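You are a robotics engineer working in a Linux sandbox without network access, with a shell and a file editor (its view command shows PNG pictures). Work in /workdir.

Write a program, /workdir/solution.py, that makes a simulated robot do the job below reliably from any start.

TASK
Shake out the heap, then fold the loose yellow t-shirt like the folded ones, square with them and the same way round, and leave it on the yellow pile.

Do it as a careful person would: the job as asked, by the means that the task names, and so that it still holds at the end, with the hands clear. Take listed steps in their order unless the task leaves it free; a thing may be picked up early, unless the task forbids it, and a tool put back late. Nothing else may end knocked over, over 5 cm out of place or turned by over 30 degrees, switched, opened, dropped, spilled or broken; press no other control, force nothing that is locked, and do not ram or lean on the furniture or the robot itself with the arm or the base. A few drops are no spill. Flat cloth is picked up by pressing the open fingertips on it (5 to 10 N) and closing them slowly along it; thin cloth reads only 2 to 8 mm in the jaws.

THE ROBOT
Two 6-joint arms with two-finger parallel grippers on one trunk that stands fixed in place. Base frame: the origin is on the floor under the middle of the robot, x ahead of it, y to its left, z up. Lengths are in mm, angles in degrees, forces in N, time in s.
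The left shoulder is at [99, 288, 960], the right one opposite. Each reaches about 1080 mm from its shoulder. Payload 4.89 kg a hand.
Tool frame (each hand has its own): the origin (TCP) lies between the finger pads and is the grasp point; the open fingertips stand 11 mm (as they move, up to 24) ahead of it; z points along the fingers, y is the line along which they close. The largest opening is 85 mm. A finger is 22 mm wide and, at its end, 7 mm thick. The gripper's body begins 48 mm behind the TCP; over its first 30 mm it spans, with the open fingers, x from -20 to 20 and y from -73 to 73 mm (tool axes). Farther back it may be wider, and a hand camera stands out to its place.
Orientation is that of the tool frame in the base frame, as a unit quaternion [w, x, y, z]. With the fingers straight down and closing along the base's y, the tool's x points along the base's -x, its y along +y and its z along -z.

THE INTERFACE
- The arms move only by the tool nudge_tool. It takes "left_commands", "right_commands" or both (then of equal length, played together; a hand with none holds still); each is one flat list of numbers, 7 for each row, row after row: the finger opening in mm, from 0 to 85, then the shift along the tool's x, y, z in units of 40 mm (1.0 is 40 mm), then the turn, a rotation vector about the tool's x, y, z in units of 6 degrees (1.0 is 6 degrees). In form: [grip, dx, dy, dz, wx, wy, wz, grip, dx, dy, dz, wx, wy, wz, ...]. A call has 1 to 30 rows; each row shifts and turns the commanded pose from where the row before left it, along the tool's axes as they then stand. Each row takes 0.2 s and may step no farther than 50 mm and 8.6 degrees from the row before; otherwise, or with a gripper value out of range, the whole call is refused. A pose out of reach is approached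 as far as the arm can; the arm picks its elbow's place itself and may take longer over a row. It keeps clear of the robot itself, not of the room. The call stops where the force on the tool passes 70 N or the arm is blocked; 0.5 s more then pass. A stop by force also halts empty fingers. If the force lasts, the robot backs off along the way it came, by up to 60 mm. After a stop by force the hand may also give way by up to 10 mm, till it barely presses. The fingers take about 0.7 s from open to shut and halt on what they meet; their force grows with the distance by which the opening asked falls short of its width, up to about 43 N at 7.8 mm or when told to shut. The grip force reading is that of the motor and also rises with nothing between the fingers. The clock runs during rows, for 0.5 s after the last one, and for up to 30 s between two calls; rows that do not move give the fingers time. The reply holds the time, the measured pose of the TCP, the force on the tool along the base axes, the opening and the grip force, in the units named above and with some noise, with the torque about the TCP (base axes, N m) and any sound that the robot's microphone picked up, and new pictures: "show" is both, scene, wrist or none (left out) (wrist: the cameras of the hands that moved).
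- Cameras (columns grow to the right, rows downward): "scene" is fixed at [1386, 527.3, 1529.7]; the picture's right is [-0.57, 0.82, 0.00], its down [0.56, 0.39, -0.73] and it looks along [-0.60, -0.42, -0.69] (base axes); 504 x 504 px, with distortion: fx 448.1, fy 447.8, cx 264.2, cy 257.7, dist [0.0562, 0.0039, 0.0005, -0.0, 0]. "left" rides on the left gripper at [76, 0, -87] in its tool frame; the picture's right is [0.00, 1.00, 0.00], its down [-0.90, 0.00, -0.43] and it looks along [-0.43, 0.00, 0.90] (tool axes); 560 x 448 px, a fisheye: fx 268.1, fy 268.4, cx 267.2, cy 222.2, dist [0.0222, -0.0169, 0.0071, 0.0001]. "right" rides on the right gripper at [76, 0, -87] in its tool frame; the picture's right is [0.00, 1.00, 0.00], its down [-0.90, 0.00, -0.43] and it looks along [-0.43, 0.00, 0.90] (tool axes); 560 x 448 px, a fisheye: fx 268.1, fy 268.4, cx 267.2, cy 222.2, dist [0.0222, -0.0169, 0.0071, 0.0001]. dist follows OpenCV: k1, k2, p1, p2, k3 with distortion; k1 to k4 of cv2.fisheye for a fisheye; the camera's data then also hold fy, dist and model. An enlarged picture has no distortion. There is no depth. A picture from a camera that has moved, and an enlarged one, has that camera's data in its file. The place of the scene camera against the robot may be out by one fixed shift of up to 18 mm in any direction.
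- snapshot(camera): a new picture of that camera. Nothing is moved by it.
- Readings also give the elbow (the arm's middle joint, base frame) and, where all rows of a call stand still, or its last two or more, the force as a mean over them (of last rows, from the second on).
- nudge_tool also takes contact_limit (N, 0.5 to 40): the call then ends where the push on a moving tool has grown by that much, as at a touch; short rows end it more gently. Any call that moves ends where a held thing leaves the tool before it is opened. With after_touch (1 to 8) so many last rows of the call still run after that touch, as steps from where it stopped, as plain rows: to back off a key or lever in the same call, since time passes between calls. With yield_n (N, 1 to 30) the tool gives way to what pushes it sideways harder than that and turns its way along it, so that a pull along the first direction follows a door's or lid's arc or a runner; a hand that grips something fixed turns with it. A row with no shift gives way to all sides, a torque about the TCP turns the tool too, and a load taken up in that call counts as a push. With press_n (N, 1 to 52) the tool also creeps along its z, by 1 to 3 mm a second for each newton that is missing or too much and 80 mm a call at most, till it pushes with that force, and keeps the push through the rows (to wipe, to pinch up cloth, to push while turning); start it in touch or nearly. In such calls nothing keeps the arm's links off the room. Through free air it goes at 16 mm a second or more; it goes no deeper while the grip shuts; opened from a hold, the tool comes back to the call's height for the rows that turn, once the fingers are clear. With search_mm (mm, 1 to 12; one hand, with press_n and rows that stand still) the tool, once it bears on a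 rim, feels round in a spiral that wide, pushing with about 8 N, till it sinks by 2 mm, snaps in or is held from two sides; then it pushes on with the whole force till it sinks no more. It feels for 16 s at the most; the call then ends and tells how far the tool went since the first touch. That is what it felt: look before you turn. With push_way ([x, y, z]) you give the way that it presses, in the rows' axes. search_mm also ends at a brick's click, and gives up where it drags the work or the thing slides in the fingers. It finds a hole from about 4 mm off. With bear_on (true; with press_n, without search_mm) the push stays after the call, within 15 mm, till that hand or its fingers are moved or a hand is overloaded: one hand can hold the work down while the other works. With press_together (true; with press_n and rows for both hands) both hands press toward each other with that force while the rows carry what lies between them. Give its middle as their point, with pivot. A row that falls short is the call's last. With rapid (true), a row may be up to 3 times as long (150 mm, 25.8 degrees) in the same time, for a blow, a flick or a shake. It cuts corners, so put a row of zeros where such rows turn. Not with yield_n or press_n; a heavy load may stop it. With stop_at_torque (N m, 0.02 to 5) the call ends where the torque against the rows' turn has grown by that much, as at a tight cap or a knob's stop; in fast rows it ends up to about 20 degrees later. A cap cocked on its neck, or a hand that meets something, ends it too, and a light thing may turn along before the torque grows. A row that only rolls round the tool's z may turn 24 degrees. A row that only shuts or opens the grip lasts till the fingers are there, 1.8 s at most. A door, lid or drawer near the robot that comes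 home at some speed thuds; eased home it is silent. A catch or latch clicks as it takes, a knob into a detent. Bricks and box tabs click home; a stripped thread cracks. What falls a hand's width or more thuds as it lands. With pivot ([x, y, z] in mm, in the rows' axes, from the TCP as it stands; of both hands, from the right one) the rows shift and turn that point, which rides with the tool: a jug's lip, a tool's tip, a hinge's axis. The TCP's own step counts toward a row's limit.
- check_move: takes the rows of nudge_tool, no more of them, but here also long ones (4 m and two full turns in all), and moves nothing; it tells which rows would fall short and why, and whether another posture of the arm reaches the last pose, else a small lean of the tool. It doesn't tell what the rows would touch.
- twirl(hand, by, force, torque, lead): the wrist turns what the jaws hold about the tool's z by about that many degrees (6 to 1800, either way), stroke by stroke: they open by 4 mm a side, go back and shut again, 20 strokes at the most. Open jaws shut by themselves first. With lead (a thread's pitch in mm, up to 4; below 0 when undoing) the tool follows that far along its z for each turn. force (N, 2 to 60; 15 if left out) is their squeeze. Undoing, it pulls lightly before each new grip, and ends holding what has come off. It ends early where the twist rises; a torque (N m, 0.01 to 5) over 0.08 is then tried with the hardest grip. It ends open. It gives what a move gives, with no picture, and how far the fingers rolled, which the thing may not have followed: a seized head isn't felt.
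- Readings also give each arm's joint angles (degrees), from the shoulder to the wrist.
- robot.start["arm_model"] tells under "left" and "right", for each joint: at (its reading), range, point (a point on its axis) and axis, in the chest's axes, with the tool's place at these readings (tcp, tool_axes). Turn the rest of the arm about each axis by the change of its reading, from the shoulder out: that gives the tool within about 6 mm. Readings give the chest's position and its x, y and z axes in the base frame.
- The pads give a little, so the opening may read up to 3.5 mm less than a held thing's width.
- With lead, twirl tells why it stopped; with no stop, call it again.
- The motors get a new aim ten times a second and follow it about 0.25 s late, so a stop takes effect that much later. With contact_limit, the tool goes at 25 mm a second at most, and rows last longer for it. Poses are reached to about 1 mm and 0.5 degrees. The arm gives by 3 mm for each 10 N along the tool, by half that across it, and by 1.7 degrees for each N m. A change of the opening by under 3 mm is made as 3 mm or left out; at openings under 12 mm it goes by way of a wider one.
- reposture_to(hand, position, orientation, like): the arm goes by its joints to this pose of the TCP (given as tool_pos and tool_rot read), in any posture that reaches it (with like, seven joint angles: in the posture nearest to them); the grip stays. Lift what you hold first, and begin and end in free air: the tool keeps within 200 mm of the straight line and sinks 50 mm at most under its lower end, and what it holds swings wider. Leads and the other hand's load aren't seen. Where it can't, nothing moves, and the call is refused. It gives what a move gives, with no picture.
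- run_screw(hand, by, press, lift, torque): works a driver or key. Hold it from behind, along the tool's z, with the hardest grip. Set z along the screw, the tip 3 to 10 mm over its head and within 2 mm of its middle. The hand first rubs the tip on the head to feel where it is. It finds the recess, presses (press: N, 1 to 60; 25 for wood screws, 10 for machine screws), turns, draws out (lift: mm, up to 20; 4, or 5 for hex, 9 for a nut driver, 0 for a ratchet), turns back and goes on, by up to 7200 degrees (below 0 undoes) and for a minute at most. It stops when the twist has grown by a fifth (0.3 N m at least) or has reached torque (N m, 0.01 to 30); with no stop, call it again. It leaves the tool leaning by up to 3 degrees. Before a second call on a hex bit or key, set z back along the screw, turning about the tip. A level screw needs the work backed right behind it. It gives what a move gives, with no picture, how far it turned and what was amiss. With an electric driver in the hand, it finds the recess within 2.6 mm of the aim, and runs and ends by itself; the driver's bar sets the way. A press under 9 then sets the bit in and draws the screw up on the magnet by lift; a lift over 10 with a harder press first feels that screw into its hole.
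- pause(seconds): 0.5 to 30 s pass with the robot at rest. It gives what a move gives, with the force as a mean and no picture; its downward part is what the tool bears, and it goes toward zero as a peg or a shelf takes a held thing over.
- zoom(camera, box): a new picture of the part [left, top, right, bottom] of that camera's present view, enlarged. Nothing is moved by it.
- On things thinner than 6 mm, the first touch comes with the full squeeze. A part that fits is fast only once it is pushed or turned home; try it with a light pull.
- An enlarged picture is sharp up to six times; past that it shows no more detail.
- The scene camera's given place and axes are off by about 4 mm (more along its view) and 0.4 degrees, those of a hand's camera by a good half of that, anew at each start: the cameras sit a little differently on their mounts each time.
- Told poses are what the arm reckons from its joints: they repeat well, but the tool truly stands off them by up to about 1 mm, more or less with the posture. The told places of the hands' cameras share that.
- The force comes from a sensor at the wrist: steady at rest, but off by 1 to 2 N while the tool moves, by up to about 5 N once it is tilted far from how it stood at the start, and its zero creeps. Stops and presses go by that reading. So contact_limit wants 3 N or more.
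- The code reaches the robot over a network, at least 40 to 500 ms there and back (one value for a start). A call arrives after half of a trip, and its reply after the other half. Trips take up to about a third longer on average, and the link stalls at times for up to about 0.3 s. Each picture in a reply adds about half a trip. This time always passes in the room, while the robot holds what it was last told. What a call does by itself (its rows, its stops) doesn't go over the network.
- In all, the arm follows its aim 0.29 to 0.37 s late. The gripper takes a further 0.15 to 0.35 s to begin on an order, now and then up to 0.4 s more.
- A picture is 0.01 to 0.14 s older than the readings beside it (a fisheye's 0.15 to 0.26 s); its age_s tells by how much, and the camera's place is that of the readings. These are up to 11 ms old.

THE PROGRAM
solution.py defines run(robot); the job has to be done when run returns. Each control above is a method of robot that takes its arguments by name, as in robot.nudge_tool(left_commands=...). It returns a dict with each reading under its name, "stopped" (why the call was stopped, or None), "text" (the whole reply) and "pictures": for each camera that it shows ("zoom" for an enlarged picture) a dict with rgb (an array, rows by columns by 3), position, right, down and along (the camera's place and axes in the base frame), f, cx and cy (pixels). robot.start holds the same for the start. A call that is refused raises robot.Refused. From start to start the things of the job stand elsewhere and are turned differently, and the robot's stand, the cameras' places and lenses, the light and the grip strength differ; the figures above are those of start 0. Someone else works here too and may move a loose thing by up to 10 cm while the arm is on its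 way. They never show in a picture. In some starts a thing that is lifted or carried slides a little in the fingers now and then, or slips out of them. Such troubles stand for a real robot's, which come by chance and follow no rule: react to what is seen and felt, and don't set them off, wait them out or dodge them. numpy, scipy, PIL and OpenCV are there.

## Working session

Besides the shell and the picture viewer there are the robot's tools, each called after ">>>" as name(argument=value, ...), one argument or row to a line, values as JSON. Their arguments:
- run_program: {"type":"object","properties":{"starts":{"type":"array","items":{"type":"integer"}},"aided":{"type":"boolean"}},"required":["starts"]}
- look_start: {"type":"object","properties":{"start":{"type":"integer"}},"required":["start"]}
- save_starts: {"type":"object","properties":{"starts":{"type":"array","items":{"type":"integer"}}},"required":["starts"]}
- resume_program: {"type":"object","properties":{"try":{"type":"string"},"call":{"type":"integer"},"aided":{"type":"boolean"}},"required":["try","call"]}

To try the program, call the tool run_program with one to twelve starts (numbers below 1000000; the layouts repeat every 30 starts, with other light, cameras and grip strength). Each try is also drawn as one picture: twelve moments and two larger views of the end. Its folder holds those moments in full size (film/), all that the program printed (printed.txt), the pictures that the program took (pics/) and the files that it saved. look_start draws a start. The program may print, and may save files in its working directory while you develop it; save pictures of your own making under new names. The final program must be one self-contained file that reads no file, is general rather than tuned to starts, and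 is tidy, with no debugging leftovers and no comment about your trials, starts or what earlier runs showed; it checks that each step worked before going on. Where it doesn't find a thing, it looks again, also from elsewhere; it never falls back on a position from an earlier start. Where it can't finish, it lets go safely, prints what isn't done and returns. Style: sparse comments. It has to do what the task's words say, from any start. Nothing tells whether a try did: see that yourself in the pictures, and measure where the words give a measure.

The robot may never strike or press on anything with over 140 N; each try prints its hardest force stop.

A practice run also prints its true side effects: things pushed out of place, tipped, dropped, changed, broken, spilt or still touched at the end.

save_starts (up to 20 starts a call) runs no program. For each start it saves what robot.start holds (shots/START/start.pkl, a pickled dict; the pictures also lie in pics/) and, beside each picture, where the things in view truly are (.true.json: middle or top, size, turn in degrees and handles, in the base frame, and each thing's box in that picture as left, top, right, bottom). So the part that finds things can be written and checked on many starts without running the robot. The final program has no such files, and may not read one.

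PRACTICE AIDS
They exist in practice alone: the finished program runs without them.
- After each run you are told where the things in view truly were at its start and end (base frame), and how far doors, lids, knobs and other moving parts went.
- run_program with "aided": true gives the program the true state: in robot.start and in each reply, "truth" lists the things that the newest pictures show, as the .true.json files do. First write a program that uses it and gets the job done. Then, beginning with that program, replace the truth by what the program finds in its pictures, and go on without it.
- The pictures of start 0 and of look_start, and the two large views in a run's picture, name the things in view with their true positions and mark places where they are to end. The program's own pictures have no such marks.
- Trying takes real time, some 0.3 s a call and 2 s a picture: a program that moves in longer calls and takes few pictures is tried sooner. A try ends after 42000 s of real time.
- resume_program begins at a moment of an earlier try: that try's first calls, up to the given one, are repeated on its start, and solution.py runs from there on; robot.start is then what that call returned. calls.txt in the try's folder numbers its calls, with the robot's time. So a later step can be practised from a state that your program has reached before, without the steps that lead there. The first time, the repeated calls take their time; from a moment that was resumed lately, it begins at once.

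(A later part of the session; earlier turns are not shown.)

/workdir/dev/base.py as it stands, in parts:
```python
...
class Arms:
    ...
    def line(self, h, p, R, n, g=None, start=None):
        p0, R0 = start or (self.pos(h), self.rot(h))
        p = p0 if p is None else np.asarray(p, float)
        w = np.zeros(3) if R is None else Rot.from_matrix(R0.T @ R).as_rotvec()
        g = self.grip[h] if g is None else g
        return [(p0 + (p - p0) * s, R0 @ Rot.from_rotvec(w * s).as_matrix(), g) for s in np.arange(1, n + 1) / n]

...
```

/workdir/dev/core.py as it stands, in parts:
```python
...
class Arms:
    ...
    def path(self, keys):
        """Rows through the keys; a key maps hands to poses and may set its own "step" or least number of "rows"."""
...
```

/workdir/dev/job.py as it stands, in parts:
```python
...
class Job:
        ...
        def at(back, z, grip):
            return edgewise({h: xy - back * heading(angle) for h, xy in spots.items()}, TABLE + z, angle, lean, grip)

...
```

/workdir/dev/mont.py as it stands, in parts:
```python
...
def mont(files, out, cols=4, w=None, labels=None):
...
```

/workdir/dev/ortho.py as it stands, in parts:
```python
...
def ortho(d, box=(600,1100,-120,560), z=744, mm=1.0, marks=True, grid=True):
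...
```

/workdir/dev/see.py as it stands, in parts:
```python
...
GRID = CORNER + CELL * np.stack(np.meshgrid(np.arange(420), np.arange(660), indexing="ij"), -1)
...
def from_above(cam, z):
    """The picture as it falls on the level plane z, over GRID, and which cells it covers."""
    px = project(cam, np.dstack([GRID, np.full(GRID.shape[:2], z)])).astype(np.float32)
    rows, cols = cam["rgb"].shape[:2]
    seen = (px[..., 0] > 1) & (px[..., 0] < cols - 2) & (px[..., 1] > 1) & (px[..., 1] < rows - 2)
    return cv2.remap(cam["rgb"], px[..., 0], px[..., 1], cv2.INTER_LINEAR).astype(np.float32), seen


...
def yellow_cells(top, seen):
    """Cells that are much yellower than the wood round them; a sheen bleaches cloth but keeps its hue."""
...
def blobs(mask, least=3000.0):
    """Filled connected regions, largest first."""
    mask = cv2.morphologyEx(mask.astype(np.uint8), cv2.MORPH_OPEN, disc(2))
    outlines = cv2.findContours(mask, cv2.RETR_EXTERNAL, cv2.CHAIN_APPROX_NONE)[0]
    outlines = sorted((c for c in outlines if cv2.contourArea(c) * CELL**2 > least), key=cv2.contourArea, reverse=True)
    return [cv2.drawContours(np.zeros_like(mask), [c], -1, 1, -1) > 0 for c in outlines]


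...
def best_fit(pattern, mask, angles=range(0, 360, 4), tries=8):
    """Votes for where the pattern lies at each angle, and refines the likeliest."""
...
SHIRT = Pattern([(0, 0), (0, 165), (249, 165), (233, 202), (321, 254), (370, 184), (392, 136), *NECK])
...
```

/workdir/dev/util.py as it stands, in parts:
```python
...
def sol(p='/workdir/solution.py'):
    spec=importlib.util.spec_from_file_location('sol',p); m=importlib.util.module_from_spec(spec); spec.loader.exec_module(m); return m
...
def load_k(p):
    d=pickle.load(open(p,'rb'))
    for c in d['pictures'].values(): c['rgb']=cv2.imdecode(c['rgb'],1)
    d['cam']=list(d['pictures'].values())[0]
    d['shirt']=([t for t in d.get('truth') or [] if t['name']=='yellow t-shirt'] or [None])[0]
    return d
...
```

```bash
cd /workdir; ls runs | tail -40; ls runs/015_start15 runs/015_start15/film; cat runs/015_start15/log.txt | cut -c1-260 | grep -v "^      T" | head -150; cat dev/rows.py dev/ortho.py dev/util.py dev/mont.py
```

```text
009_start2
010_start2
011_start0
011_start1
011_start10
011_start12
011_start2
011_start3
011_start4
011_start5
011_start6
011_start7
011_start8
011_start9
012_start1
012_start2
012_start3
012_start4
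012_start5
012_start8
013_start6
014_start1
014_start2
014_start3
014_start4
014_start5
014_start6
014_start8
015_start1
015_start10
015_start14
015_start15
015_start16
015_start2
015_start3
015_start4
015_start5
015_start6
015_start7
015_start8
runs/015_start15:
calls.txt
film
film.png
k01_pile.pkl
k02_spread.pkl
k03_spread.pkl
k04_spread.pkl
k05_spread.pkl
k06_side.pkl
k07_strip.pkl
k08_strip.pkl
k09_strip.pkl
k10_clamp_scene.pkl
k11_half_scene.pkl
k12_pile.pkl
k13_half.pkl
k14_carry_scene.pkl
k15_end.pkl
k16_end_scene.pkl
log.txt
pics
printed.txt
solution.py

runs/015_start15/film:
00_0s.png
01_17s.png
02_32s.png
03_46s.png
04_60s.png
05_74s.png
06_84s.png
07_98s.png
08_109s.png
09_126s.png
10_143s.png
11_151s.png
variant {'lay': 'C', 'hem': (18, 48), 'shake': 0, 'flap': (14, 44, 85), 'stack': 'collar', 'more': 0}
  call n=7/7  t=2.3 (+2.3, real 6) l [764, 199, 1169] e1 F[0, 0, 0] g85.2 r [816, -250, 1080] e1 F[0, 0, 0] g85.2 
PIC 1 pile t=None ([[879, 346, 742], [802, 327, 741], [746, 429, 741], [851, 257, 741]], [704.0, 358.0, 742.0], 0.21, 848.0)
pile [800.2, -233.2] 32.91 783.73 0.97 28.0
PIC 2 spread t=None ([[879, 346, 742], [802, 327, 741], [746, 429, 741], [851, 257, 741]], [704.0, 358.0, 742.0], 0.21, 848.0)
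fit [477.3, 348.5] 21.46 179.03 0.27 1384.0 sleeves [0.0, 250.6] print 0.0 last None
step trail
pinch left [741.6, 424.1, 758.3, -86.1, 0.0, -0.0, 60.0]
  call n=14/14  t=6.7 (+4.4, real 100) l [742, 424, 760] e1 F[0, 0, 1] g60.5 r [816, -250, 1080] e0 F[0, 0, 0] g85.2 
  call n=8/8 {'press_n': 7} t=9.8 (+3.1, real 212) l [742, 425, 764] e1 F[0, -2, 14] g6.5 r [816, -251, 1080] e1 F[0, 0, 0] g85.2 
  call n=30/30  t=17.2 (+7.4, real 605) l [697, 20, 771] e3 F[0, 0, 0] g44.8 r [701, -350, 1080] e1 F[0, 0, 0] g85.2 
  call n=10/10  t=21.0 (+3.8, real 89) l [765, 201, 1169] e1 F[0, 0, 0] g84.8 r [827, -234, 1080] e1 F[0, 0, 0] g85.2 
PIC 3 spread t=None ([[807, 303, 742], [788, 197, 741], [697, 9, 759], [840, 393, 754]], [859.0, 170.0, 742.0], 0.33, 795.0)
fit [448.7, 289.5] 332.36 280.53 0.48 2848.0 sleeves [288.2, 168.3] print 260.0 last trail
step ends
pinch left [831.3, 388.5, 758.3, 78.7, 0.0, 0.0, 60.0] right [703.4, -6.9, 758.3, 61.5, 0.0, 0.0, 60.0]
  call n=13/13  t=25.7 (+4.7, real 40) l [830, 389, 760] e1 F[0, 0, 0] g60.8 r [705, -7, 760] e1 F[0, 0, 0] g60.5 
  call n=8/8 {'press_n': 7} t=29.2 (+3.5, real 102) l [830, 388, 764] e2 F[-3, 0, 11] g4.5 r [704, -7, 763] e3 F[-2, 0, 14] g5.2 
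  call n=10/10  t=32.0 (+2.8, real 120) l [672, 387, 1162] e2 F[1, 0, 0] g4.5 r [670, -3, 1162] e1 F[0, 0, -1] g4.8 
  call n=9/12 {'contact_limit': 4} t=35.2 (+3.2, real 117) l [671, 434, 1163] e1 F[0, -4, -1] g4.5 r [670, -49, 1162] e2 F[0, 3, 0] g4.5 stopped in row 12 (right hand): the force on the tool changed by as much as was asked; the commanded pose now lies on the r
span 414.55 473.33
  call n=9/9 {'rapid': True} t=37.8 (+2.6, real 101) l [589, 474, 1079] e1 F[1, -2, 0] g4.5 r [589, -1, 1080] e3 F[0, 2, 0] g4.5 
  call n=27/27  t=45.5 (+7.7, real 151) l [766, 201, 1172] e2 F[0, 0, 0] g85.2 r [826, -233, 1081] e1 F[0, 0, 0] g85.2 
PIC 4 spread t=None ([[646, 386, 742], [660, 74, 744], [939, 24, 753], [920, 478, 746]], [892.0, 244.0, 742.0], 0.7, 778.0)
fit [643.9, 230.5] 2.34 649.75 0.7 1008.0 sleeves [258.1, 237.1] print 884.0 last ends
step hem
pinch left [662.6, 368.7, 760.5, -87.7, 0.0, -0.0, 48.0] right [675.3, 88.7, 760.5, 92.3, -0.0, 0.0, 48.0]
  call n=15/15  t=49.8 (+4.3, real 25) l [664, 369, 764] e2 F[0, 0, 2] g48.0 r [674, 87, 763] e2 F[0, 0, 2] g48.5 
  call n=8/8 {'press_n': 7} t=52.8 (+3.0, real 128) l [665, 370, 766] e3 F[1, -1, 7] g4.0 r [675, 86, 765] e1 F[2, 1, 7] g3.5 
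  call n=11/11  t=55.9 (+3.1, real 123) l [679, 247, 1208] e0 F[0, 0, 0] g4.0 r [661, -11, 1208] e2 F[0, 0, -1] g3.2 
  call n=5/5 {'contact_limit': 4} t=57.7 (+1.8, real 74) l [681, 271, 1208] e1 F[-1, -2, 0] g4.0 r [660, -36, 1208] e2 F[1, 2, -1] g3.2 
span 284.79 299.79
  call n=5/5  t=60.4 (+2.7, real 108) l [537, 319, 1198] e1 F[0, -1, 0] g4.0 r [517, 21, 1199] e2 F[0, 0, 0] g3.2 
  call n=30/30  t=68.8 (+8.4, real 199) l [825, 222, 1091] e1 F[0, 0, 0] g85.2 r [864, -179, 1024] e0 F[1, 0, 0] g85.2 
  call n=3/3  t=70.3 (+1.5, real 6) l [765, 200, 1170] e0 F[0, 0, 0] g85.2 r [827, -232, 1080] e1 F[1, 0, 0] g85.2 
PIC 5 spread t=None ([[1000, 298, 767], [988, -7, 758], [660, -63, 749], [677, 381, 747]], [583.0, 173.0, 738.0], 0.94, 767.0)
fit [1010.3, 136.0] 175.25 672.63 0.94 976.0 sleeves [244.1, 228.1] print 0.0 last hem
plan (314, 229) 28 15.98
pinch left [958.3, -5.8, 763.7, -4.8, 27.9, -2.3, 44.0] right [669.6, -64.1, 761.1, 80.2, 4.7, 27.6, 60.0]
  call n=14/14  t=74.4 (+4.1, real 24) l [957, -5, 766] e2 F[0, 1, 6] g44.5 r [669, -65, 764] e1 F[0, 0, -1] g60.0 
  call n=8/8 {'press_n': 7} t=76.8 (+2.4, real 68) l [956, -5, 768] e1 F[1, 2, 6] g2.8 r [669, -65, 766] e4 F[-3, 1, 10] g5.2 
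  call n=27/27  t=83.7 (+6.9, real 145) l [766, 201, 1168] e3 F[0, 0, 0] g85.2 r [827, -232, 1080] e1 F[1, 0, 0] g85.2 
PIC 6 side t=None ([[1017, 277, 766], [1002, 91, 757], [674, 95, 766], [695, 387, 750]], [586.0, 172.0, 742.0], 0.75, 775.0)
fit [1014.3, 123.6] 176.89 375.77 0.73 2140.0 hem -0.75 [96, 94, 89, 82, 81]
plan (302, 231) 20 44.7
pinch left [989.4, 272.1, 762.5, -3.1, 8.0, -0.4, 44.0] right [714.4, 363.9, 761.1, 56.9, 17.5, 26.8, 60.0]
  call n=17/17  t=88.2 (+4.5, real 28) l [990, 272, 766] e1 F[0, 1, 1] g44.0 r [714, 364, 762] e1 F[1, 1, 3] g60.5 
  call n=8/8 {'press_n': 7} t=90.8 (+2.6, real 80) l [989, 272, 767] e1 F[2, 0, 8] g2.8 r [716, 362, 767] e5 F[3, -3, 11] g6.0 
  call n=27/27  t=97.6 (+6.8, real 162) l [767, 200, 1170] e2 F[1, 1, 0] g85.2 r [830, -233, 1076] e5 F[1, 0, 0] g85.2 
PIC 7 strip t=None ([[1009, 168, 762], [1004, 119, 757], [682, 101, 767], [688, 194, 758]], [592.0, 175.0, 742.0], 0.5, 777.0)
strip [1013.2, 140.3] 177.45 88.09 89.39 out [1.3, -91.8] 3.79 short 46.61
slide [1013.2, 140.3] 177.45 [966.6, 142.3] 177.45
  call n=11/11  t=101.0 (+3.4, real 31) l [669, 155, 756] e3 F[-1, 0, 7] g85.2 r [829, -233, 1076] e0 F[1, 0, 0] g85.2 
  call n=6/6 {'press_n': 4} t=103.0 (+2.0, real 75) l [622, 158, 756] e1 F[1, 0, 3] g85.2 r [829, -233, 1076] e1 F[1, 0, 0] g85.2 
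  call n=10/10  t=105.8 (+2.8, real 47) l [767, 199, 1169] e2 F[0, 0, -1] g85.2 r [827, -233, 1079] e1 F[1, 0, 0] g85.2 
PIC 8 strip t=None ([[975, 166, 761], [968, 119, 757], [640, 105, 756], [643, 198, 755]], [571.0, 175.0, 705.0], 0.49, 775.0)
strip [978.7, 142.7] 177.16 88.06 88.15 out [371.6, -91.0] 2.87 short 12.13
slide [978.7, 142.7] 177.16 [966.5, 143.3] 177.16
  call n=11/11  t=109.3 (+3.5, real 26) l [634, 160, 756] e3 F[-1, 0, 8] g85.5 r [827, -233, 1079] e1 F[1, 0, 0] g85.2 
  call n=5/5 {'press_n': 4} t=111.1 (+1.8, real 74) l [622, 160, 757] e1 F[1, 0, 3] g85.2 r [827, -233, 1079] e1 F[1, 0, 0] g85.2 
  call n=10/10  t=113.9 (+2.8, real 57) l [766, 200, 1169] e1 F[0, -1, 0] g85.2 r [827, -233, 1079] e1 F[1, 0, 0] g85.2 
PIC 9 strip t=None ([[965, 165, 761], [958, 118, 757], [626, 106, 754], [628, 198, 750]], [572.0, 176.0, 694.0], 0.48, 776.0)
strip [968.2, 142.0] 176.96 88.37 88.23 out [191.7, 90.3] 1.96 short 1.77
clamp 387.61 72.22
  call n=18/18  t=118.8 (+4.9, real 27) l [594, 234, 738] e1 F[-1, 3, 1] g85.2 r [587, 89, 738] e1 F[3, 1, 2] g85.2 
PIC 10 clamp_scene t=None ([[965, 165, 761], [958, 118, 757], [626, 106, 754], [628, 198, 750]], [579.0, 176.0, 694.0], 0.48, 775.0)
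  call n=9/9  t=121.6 (+2.8, real 128) l [564, 236, 754] e2 F[1, 3, 5] g6.8 r [556, 92, 752] e1 F[4, 1, 2] g3.5 
  call n=17/17  t=125.9 (+4.3, real 196) l [819, 221, 788] e2 F[-1, -1, -1] g6.0 r [807, 73, 790] e1 F[0, 0, 0] g3.5 
PIC 11 half_scene t=None ([[822, 183, 749], [816, 136, 756], [785, 121, 752], [779, 213, 748]], [786.0, 168.0, 780.0], 0.24, 804.0)
  call n=20/20  t=131.6 (+5.7, real 128) l [766, 200, 1169] e2 F[0, 0, 0] g85.2 r [826, -234, 1080] e1 F[1, 0, 0] g85.2 
PIC 12 pile t=None ([[822, 182, 748], [817, 134, 755], [784, 121, 753], [778, 214, 751]], [857.0, 158.0, 763.0], 0.27, 796.0)
pile [800.0, -233.7] 33.01 768.78 0.96 20.0
PIC 13 half t=None ([[822, 182, 748], [817, 134, 755], [784, 121, 753], [778, 214, 751]], [857.0, 158.0, 763.0], 0.27, 796.0)
packet [634.3, 163.0] -2.51 length 225.61 width 185.28 185.69 out 2.55
pinch left [814.9, 228.5, 761.2, -2.5, -0.2, -4.0, 56.0] right [808.5, 82.0, 761.2, -2.5, 0.2, 4.0, 56.0]
  call n=12/12  t=135.6 (+4.0, real 38) l [814, 228, 765] e2 F[-1, 0, 7] g56.8 r [809, 82, 765] e2 F[0, 0, 4] g56.8 
  call n=8/8 {'press_n': 7} t=138.7 (+3.1, real 166) l [813, 225, 771] e5 F[0, -8, 8] g6.8 r [808, 85, 770] e4 F[3, 7, 9] g4.0 
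  call n=17/17  t=142.9 (+4.2, real 210) l [691, -217, 999] e6 F[4, -7, 1] g6.5 r [770, -338, 1007] e4 F[-4, 7, 0] g3.5 
PIC 14 carry_scene t=None ([[727, -240, 963], [756, -293, 972], [747, -319, 952], [676, -248, 963]], [774.0, -252.0, 977.0], 0.15, 1011.0)
  call n=21/21  t=149.9 (+7.0, real 180) l [698, 203, 1052] e3 F[0, 0, 0] g85.2 r [827, -238, 1080] e4 F[0, 0, 0] g84.8 
PIC 15 end t=None ([[845, -169, 800], [876, -208, 796], [840, -253, 803], [791, -165, 798]], [897.0, -169.0, 789.0], 0.28, 825.0)
pile [784.2, -243.1] 301.85 264.16 0.96 9488.0
PIC 16 end_scene t=None ([[845, -169, 800], [876, -208, 796], [840, -253, 803], [791, -165, 798]], [897.0, -169.0, 789.0], 0.28, 825.0)
# rows.py OUT RUN MM box tagpattern starts... : one row per start
import sys, glob, re
sys.path.insert(0,'/workdir/dev')
from util import *
from ortho import ortho
out,run,mm,box,pat=sys.argv[1:6]; box=tuple(int(v) for v in box.split(','))
rows=[]
for s in sys.argv[6:]:
    fs=[f for f in sorted(glob.glob(f'/workdir/runs/{run}_start{s}/k*.pkl')) if re.search(r'_(%s)\.pkl'%pat,f)]
    ims=[]
    for f in fs:
        im=ortho(load_k(f),box,mm=float(mm),grid=False)[0]
        cv2.putText(im,'s%s %s'%(s,f.split('/')[-1][:-4]),(2,12),0,0.4,(0,0,0),3);cv2.putText(im,'s%s %s'%(s,f.split('/')[-1][:-4]),(2,12),0,0.4,(255,255,255),1)
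        ims.append(im)
    if ims: rows.append(np.hstack(ims))
W=max(r.shape[1] for r in rows)
cv2.imwrite(out,np.vstack([np.pad(r,((0,2),(0,W-r.shape[1]),(0,0))) for r in rows]))
import sys, glob, re
sys.path.insert(0,'/workdir/dev')
from util import *
S=sol()
def ortho(d, box=(600,1100,-120,560), z=744, mm=1.0, marks=True, grid=True):
    x0,x1,y0,y1=box
    xs=np.arange(x1,x0,-mm); ys=np.arange(y1,y0,-mm)
    G=np.stack(np.meshgrid(xs,ys,indexing='ij'),-1)
    px=S.project(d['cam'],np.dstack([G,np.full(G.shape[:2],z)])).astype(np.float32)
    im=cv2.remap(d['cam']['rgb'],px[...,0],px[...,1],cv2.INTER_CUBIC)[...,::-1].copy()
    P=lambda p:(int(round((y1-p[1])/mm)),int(round((x1-p[0])/mm)))
    if grid:
        for x in range(int(np.ceil(x0/100))*100,x1+1,100):
            for y in range(int(np.ceil(y0/100))*100,y1+1,100):
                cv2.drawMarker(im,P((x,y)),(255,0,0),cv2.MARKER_CROSS,7,1)
            cv2.putText(im,str(x),(2,P((x,0))[1]+4),0,0.35,(255,0,0),1)
        for y in range(int(np.ceil(y0/100))*100,y1+1,100):
            cv2.putText(im,str(y),(P((0,y))[0]-10,im.shape[0]-4),0,0.35,(255,0,0),1)
    t=d.get('shirt')
    if marks and t:
        for i,c in enumerate(t['own_corners']):
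            cv2.circle(im,P(c),3,(0,0,255),-1); cv2.putText(im,str(i),(P(c)[0]+4,P(c)[1]),0,0.45,(0,0,255),1)
        cv2.circle(im,P(t['neck']),3,(255,0,255),-1)
    return im,P
if __name__=='__main__':
    files=[]
    for p in sys.argv[5:]:
        files+=sorted(glob.glob(p),key=lambda s:[int(x) for x in re.findall(r'\d+',s)])
    box=tuple(int(v) for v in sys.argv[4].split(','))
    ims=[ortho(load_k(f),box,mm=float(sys.argv[3]))[0] for f in files]
    mont(ims,sys.argv[1],int(sys.argv[2]),None,[re.sub(r'runs/\d+_start','s',f)[:-4] for f in files])
import sys, json, glob, pickle, importlib.util, numpy as np, cv2
sys.path.insert(0,'/workdir/dev')
from mont import mont
def sol(p='/workdir/solution.py'):
    spec=importlib.util.spec_from_file_location('sol',p); m=importlib.util.module_from_spec(spec); spec.loader.exec_module(m); return m
def load_png(p):
    c={k:(np.array(v) if isinstance(v,list) else v) for k,v in json.load(open(p[:-4]+'.json')).items()}
    c['rgb']=np.ascontiguousarray(cv2.imread(p)[...,::-1]); return c
def load_k(p):
    d=pickle.load(open(p,'rb'))
    for c in d['pictures'].values(): c['rgb']=cv2.imdecode(c['rgb'],1)
    d['cam']=list(d['pictures'].values())[0]
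    d['shirt']=([t for t in d.get('truth') or [] if t['name']=='yellow t-shirt'] or [None])[0]
    return d
def upright(im):
    return np.ascontiguousarray(im[::-1,::-1])
import sys, cv2, numpy as np
def mont(files, out, cols=4, w=None, labels=None):
    ims=[cv2.imread(f) if isinstance(f,str) else f for f in files]
    if w: ims=[cv2.resize(i,(w,int(i.shape[0]*w/i.shape[1])),interpolation=cv2.INTER_AREA) for i in ims]
    H=max(i.shape[0] for i in ims); W=max(i.shape[1] for i in ims)
    rows=(len(ims)+cols-1)//cols
    o=np.zeros((rows*H,cols*W,3),np.uint8)
    for k,i in enumerate(ims):
        i=i.copy()
        l=labels[k] if labels else (files[k][-28:] if isinstance(files[k],str) else str(k))
        cv2.putText(i,l,(3,14),0,0.45,(0,0,0),3); cv2.putText(i,l,(3,14),0,0.45,(255,255,255),1)
        o[k//cols*H:k//cols*H+i.shape[0],k%cols*W:k%cols*W+i.shape[1]]=i
    cv2.imwrite(out,o)
if __name__=='__main__':
    mont(sys.argv[4:],sys.argv[1],int(sys.argv[2]),int(sys.argv[3]) or None)
```

```bash
cd /workdir; cat shots/15/pics/*scene*.true.json | head -100; cat runs/015_start15/printed.txt; cat runs/015_start15/calls.txt | tail -20 | cut -c1-200
```

```text
{"time_s": 0.0, "things": [{"name": "yellow pile", "top": [747.0, -135.0, 808.0], "size": [380.0, 240.0], "yaw": -58.0}, {"name": "yellow t-shirt", "centre": [794.0, 331.0, 772.0], "corners": [[685.0, 351.0, 745.0], [867.0, 234.0, 744.0], [898.0, 329.0, 751.0], [744.0, 445.0, 752.0]], "top_z": 848.0, "own_corners": [[879.0, 346.0, 742.0], [802.0, 327.0, 741.0], [746.0, 429.0, 741.0], [851.0, 257.0, 741.0]], "lies_open": 0.21, "neck": [704.0, 358.0, 742.0], "box": [307, 278, 377, 350]}, {"name": "folded yellow t-shirt", "centre": [803.0, -235.0, 777.0], "size": [189.0, 229.0, 21.0], "yaw": -57.0, "tilt": 0, "foot_top_z":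 [767.0, 788.0], "box": [81, 285, 174, 373]}, {"name": "folded yellow t-shirt", "centre": [808.0, -230.0, 756.0], "size": [189.0, 229.0, 21.0], "yaw": -60.0, "tilt": 0, "foot_top_z": [744.0, 768.0], "box": [111, 290, 178, 377]}, {"name": "shirt board", "centre": [805.0, -228.0, 743.0], "size": [220.0, 260.0, 6.0], "yaw": -58.0, "tilt": 0, "foot_top_z": [740.0, 746.0], "box": [75, 281, 193, 396]}]}35 106.0 s zoom
36 109.3 s nudge_tool
37 111.1 s nudge_tool
38 113.9 s nudge_tool
39 114.1 s zoom
40 118.8 s nudge_tool
41 118.9 s zoom
42 121.6 s nudge_tool
43 125.9 s nudge_tool
44 126.0 s zoom
45 131.6 s nudge_tool
46 131.8 s zoom
47 132.2 s zoom
48 135.6 s nudge_tool
49 138.7 s nudge_tool
50 142.9 s nudge_tool
51 143.1 s zoom
52 149.9 s nudge_tool
53 150.1 s zoom
54 150.4 s zoom
```

View /workdir/runs/015_start15/film.png

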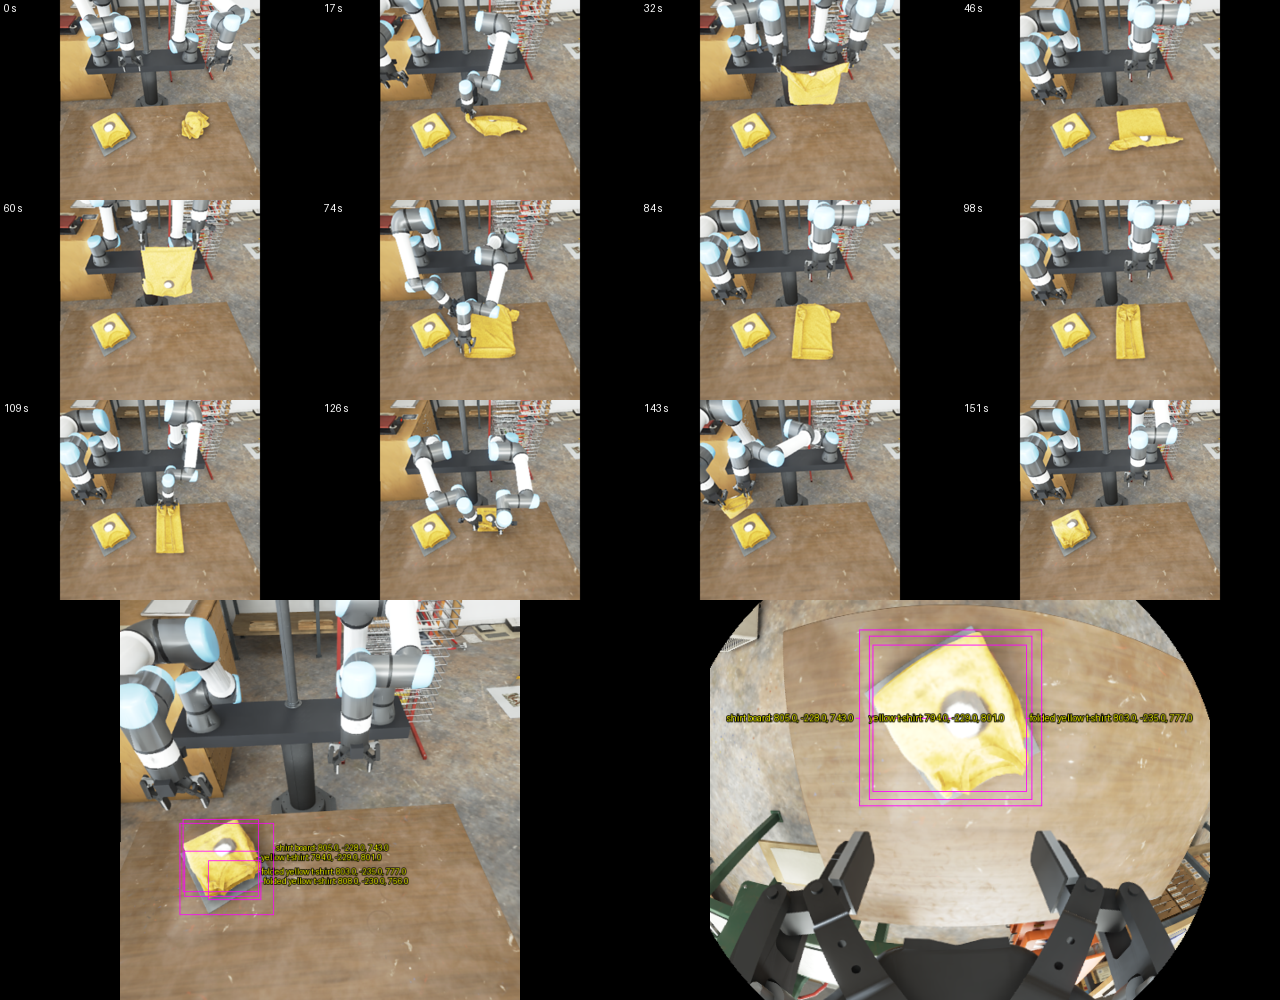

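```bash
cd /workdir; python dev/rows.py view/a.png 015 1.6 540,1060,-120,460 'strip|half' 15 5 14 7 && python -c "
import cv2;print(cv2.imread('view/a.png').shape)"
```

```text
(1308, 1452, 3)
```

View /workdir/view/a.png

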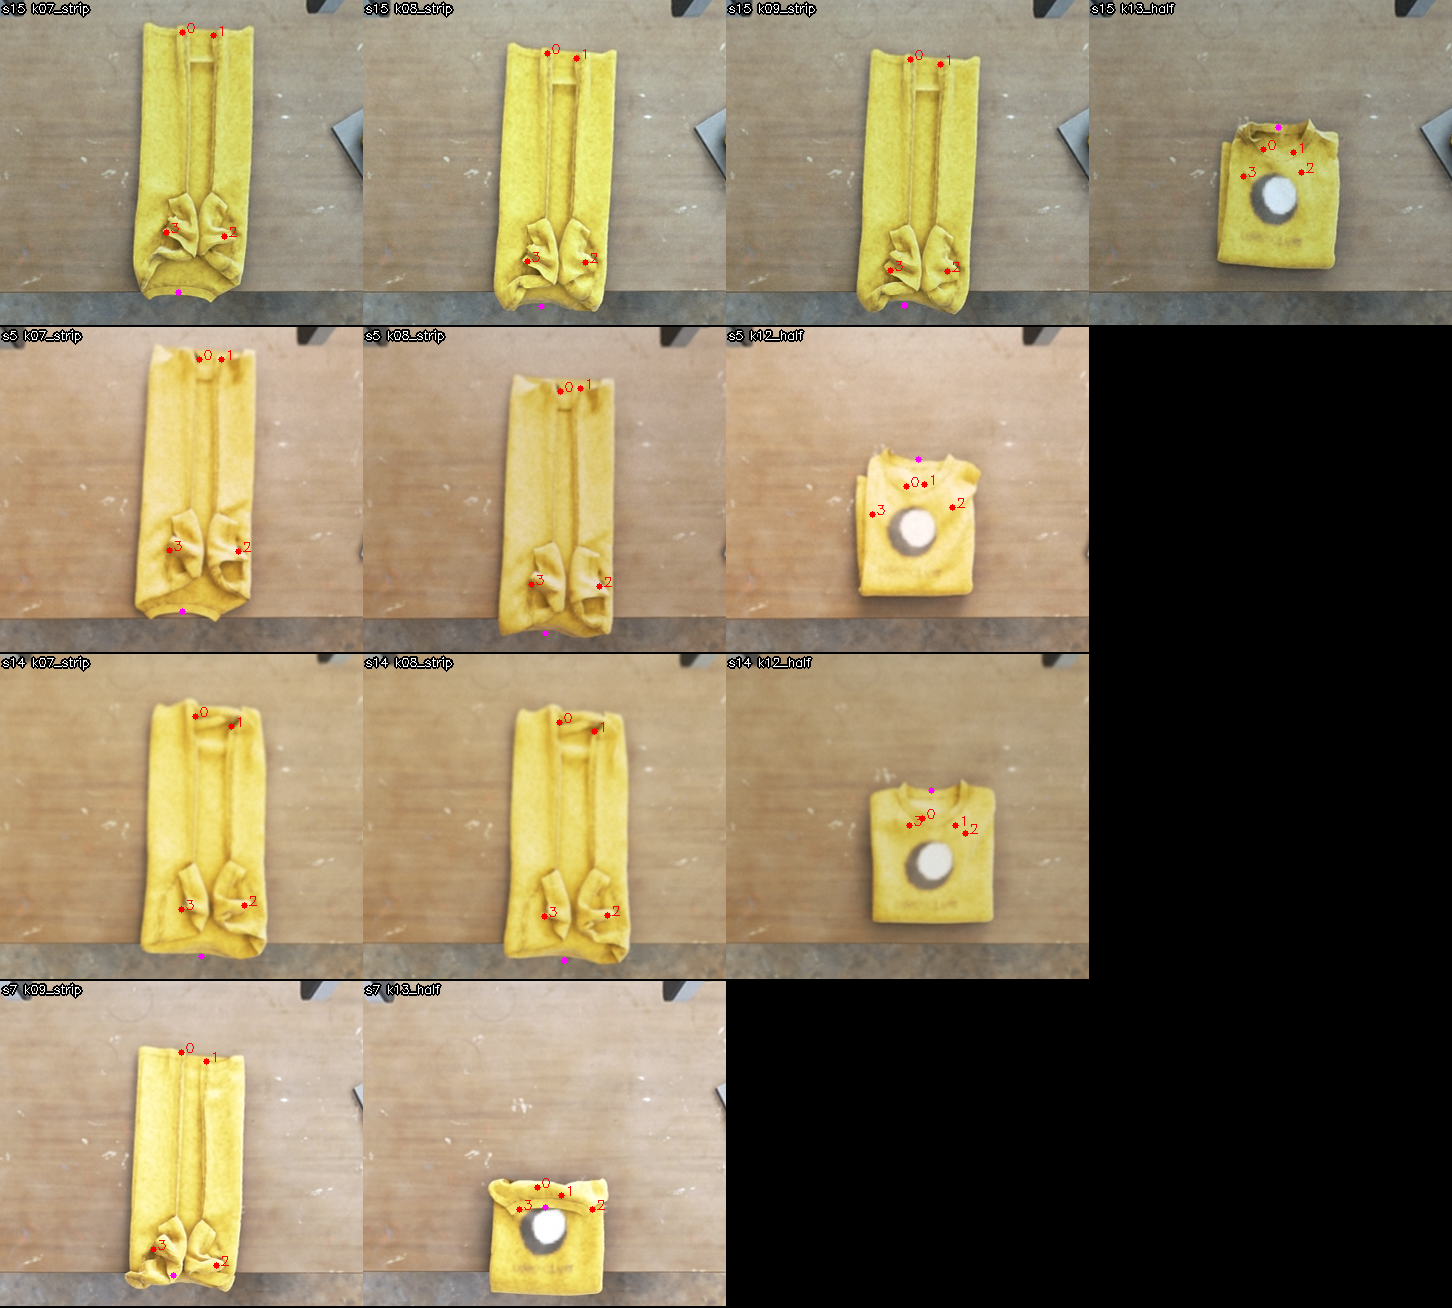

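```bash
cd /workdir; python dev/rows.py view/b.png 015 2.0 540,1060,-140,480 'spread' 1 2 3 6 8 10 16 && python -c "
import cv2;print(cv2.imread('view/b.png').shape)"
```

```text
(1834, 2480, 3)
```

View /workdir/view/b.png

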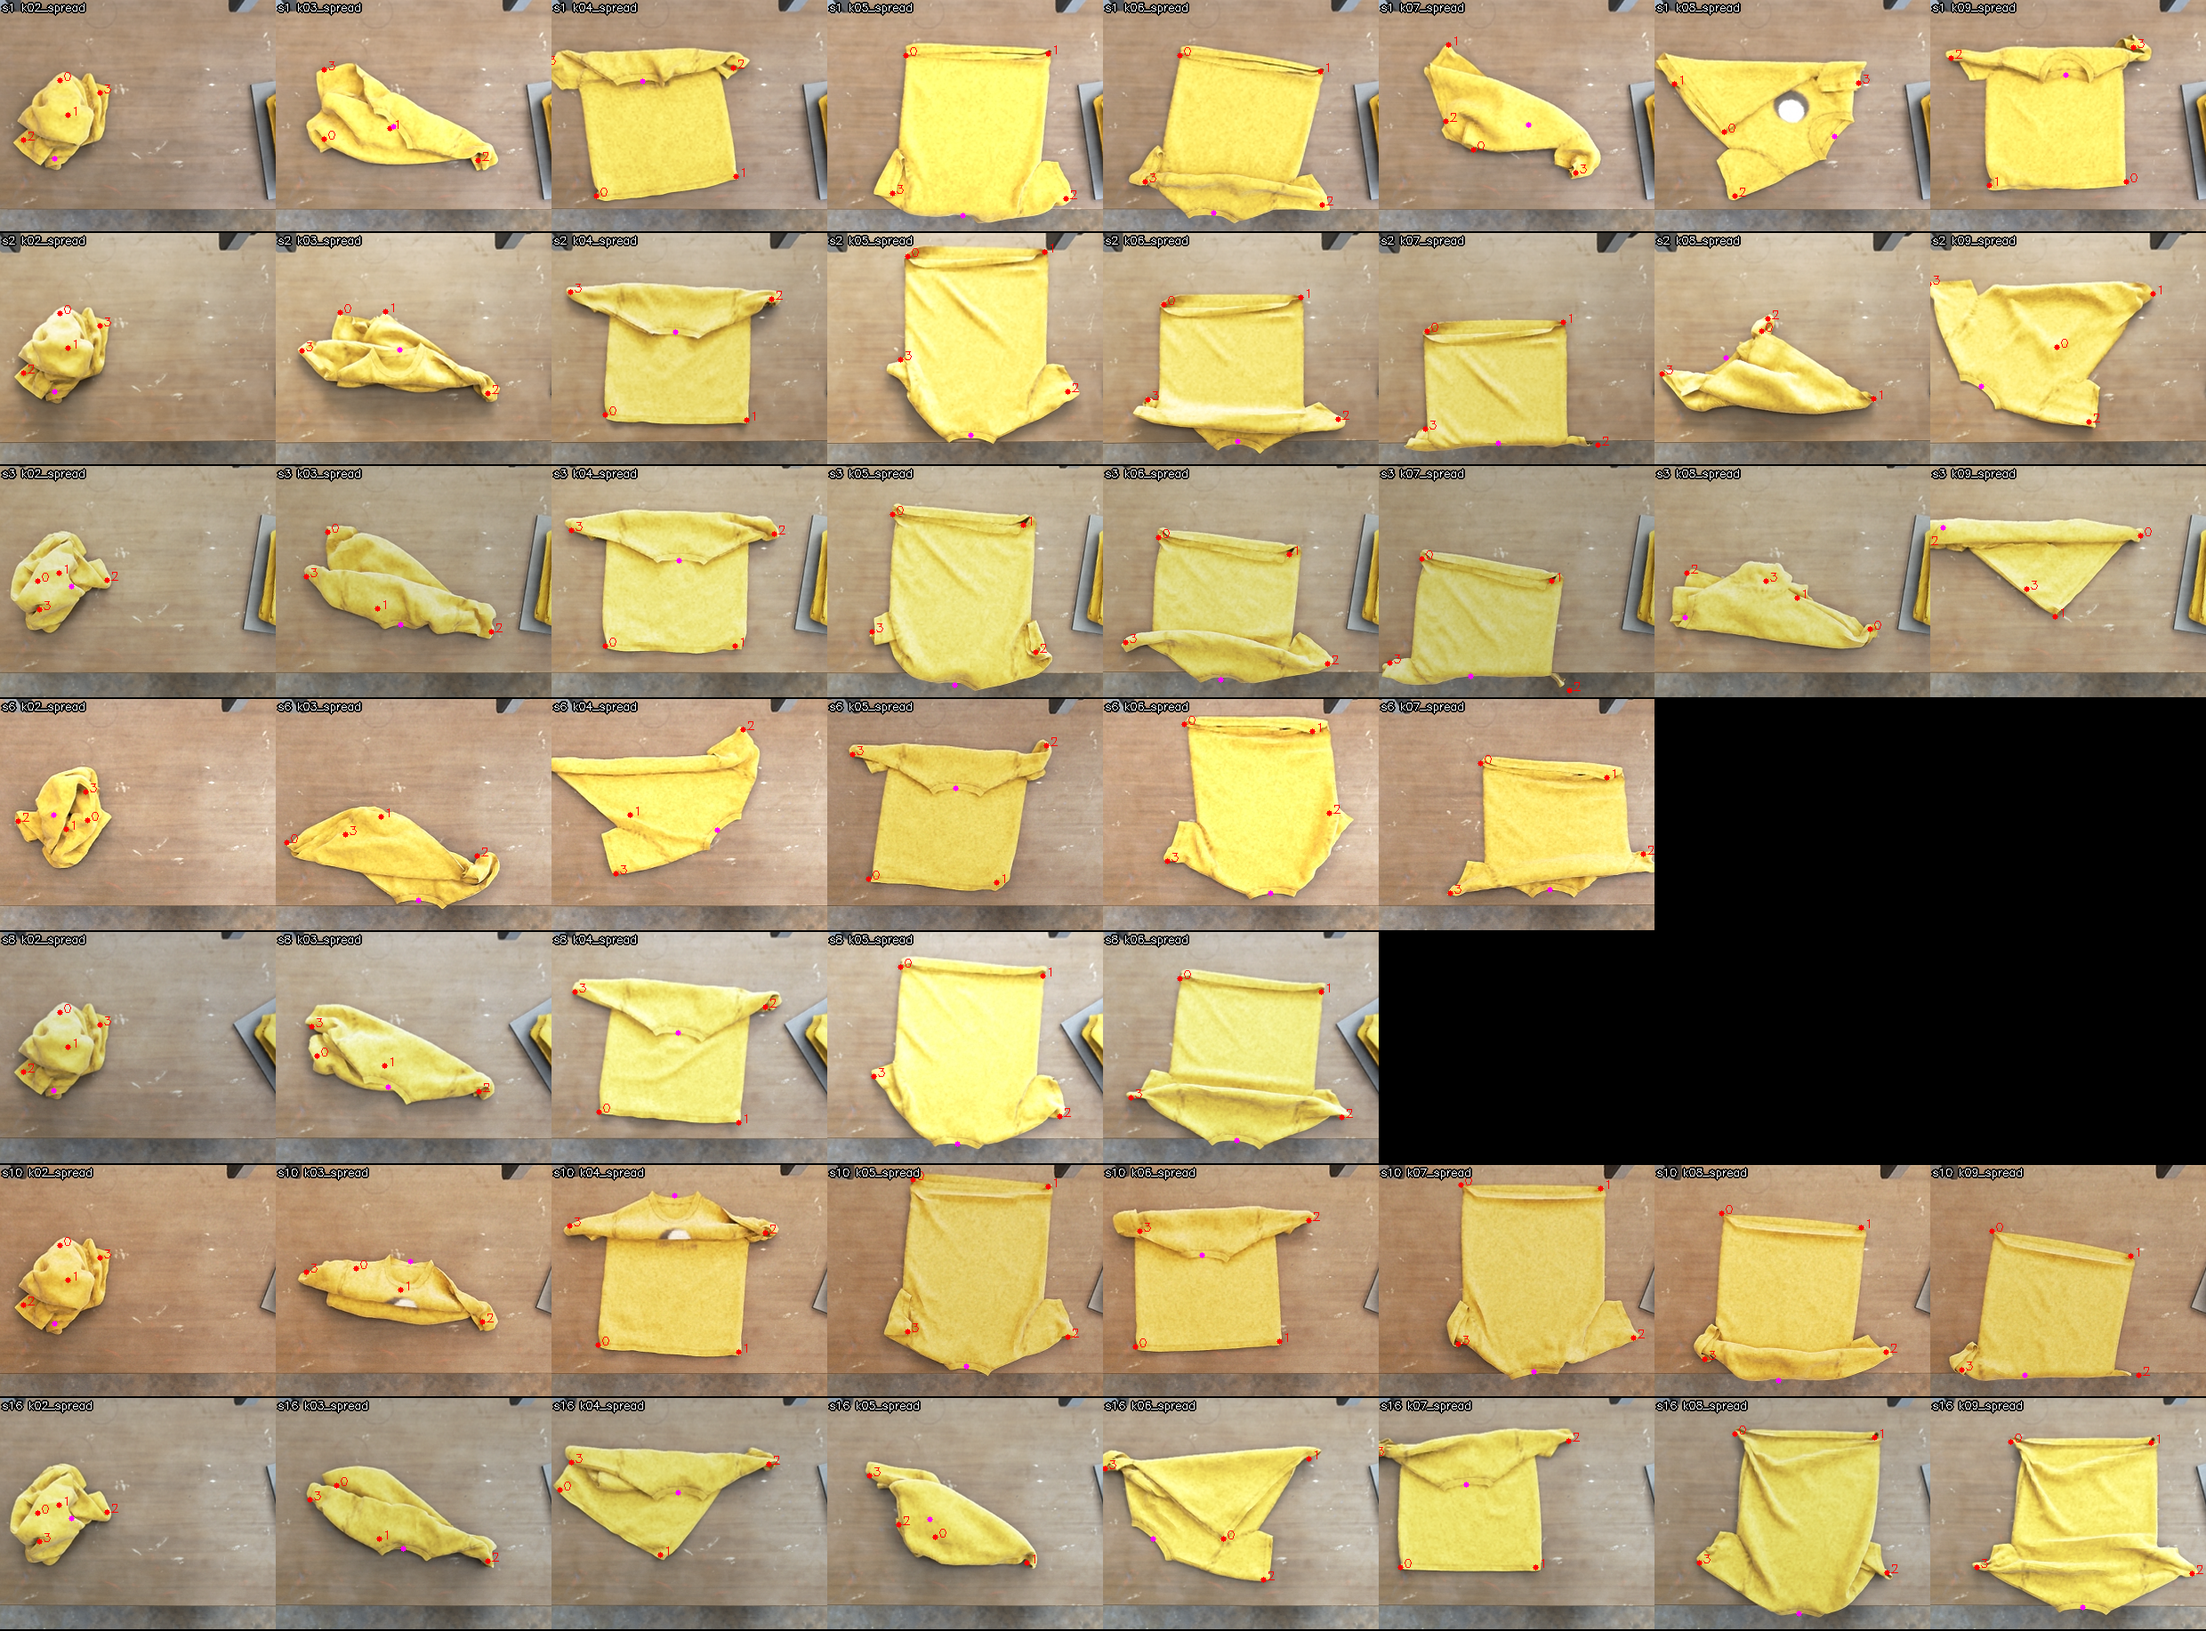

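```bash
cd /workdir; cat > dev/t.py <<'E'
import sys; sys.path.insert(0,'/workdir/dev')
from util import *
from ortho import ortho
S=sol()
fs=[(1,5),(2,5),(3,5),(6,6),(7,6),(8,5),(10,5),(10,7),(16,8),(4,5),(5,5),(14,5)]
ims=[]
for s,k in fs:
    f=glob.glob(f'runs/015_start{s}/k{k:02d}_*.pkl')[0]
    d=load_k(f)
    top,seen=S.from_above(d['cam'],744)
    m=S.blobs(S.yellow_cells(top,seen)&(S.GRID[...,1]>-130)&(S.GRID[...,0]>525))[0]
    fit=S.best_fit(S.SHIRT,m)
    c=fit.at((330,0))
    im,P=ortho(d,(int(c[0])-130,int(c[0])+150,int(c[1])-280,int(c[1])+280),mm=0.9,grid=False)
    cv2.polylines(im,[np.array([P(p) for p in fit.at(S.SHIRT.ring)])],True,(255,0,0),1)
    for u in (93,-93): cv2.line(im,P(fit.at((200,u))),P(fit.at((420,u))),(0,128,0),1)
    ims.append(im)
mont(ims,'view/a.png',3,None,['s%d k%d'%x for x in fs])
E
python dev/t.py
```

```text
(no output)
```

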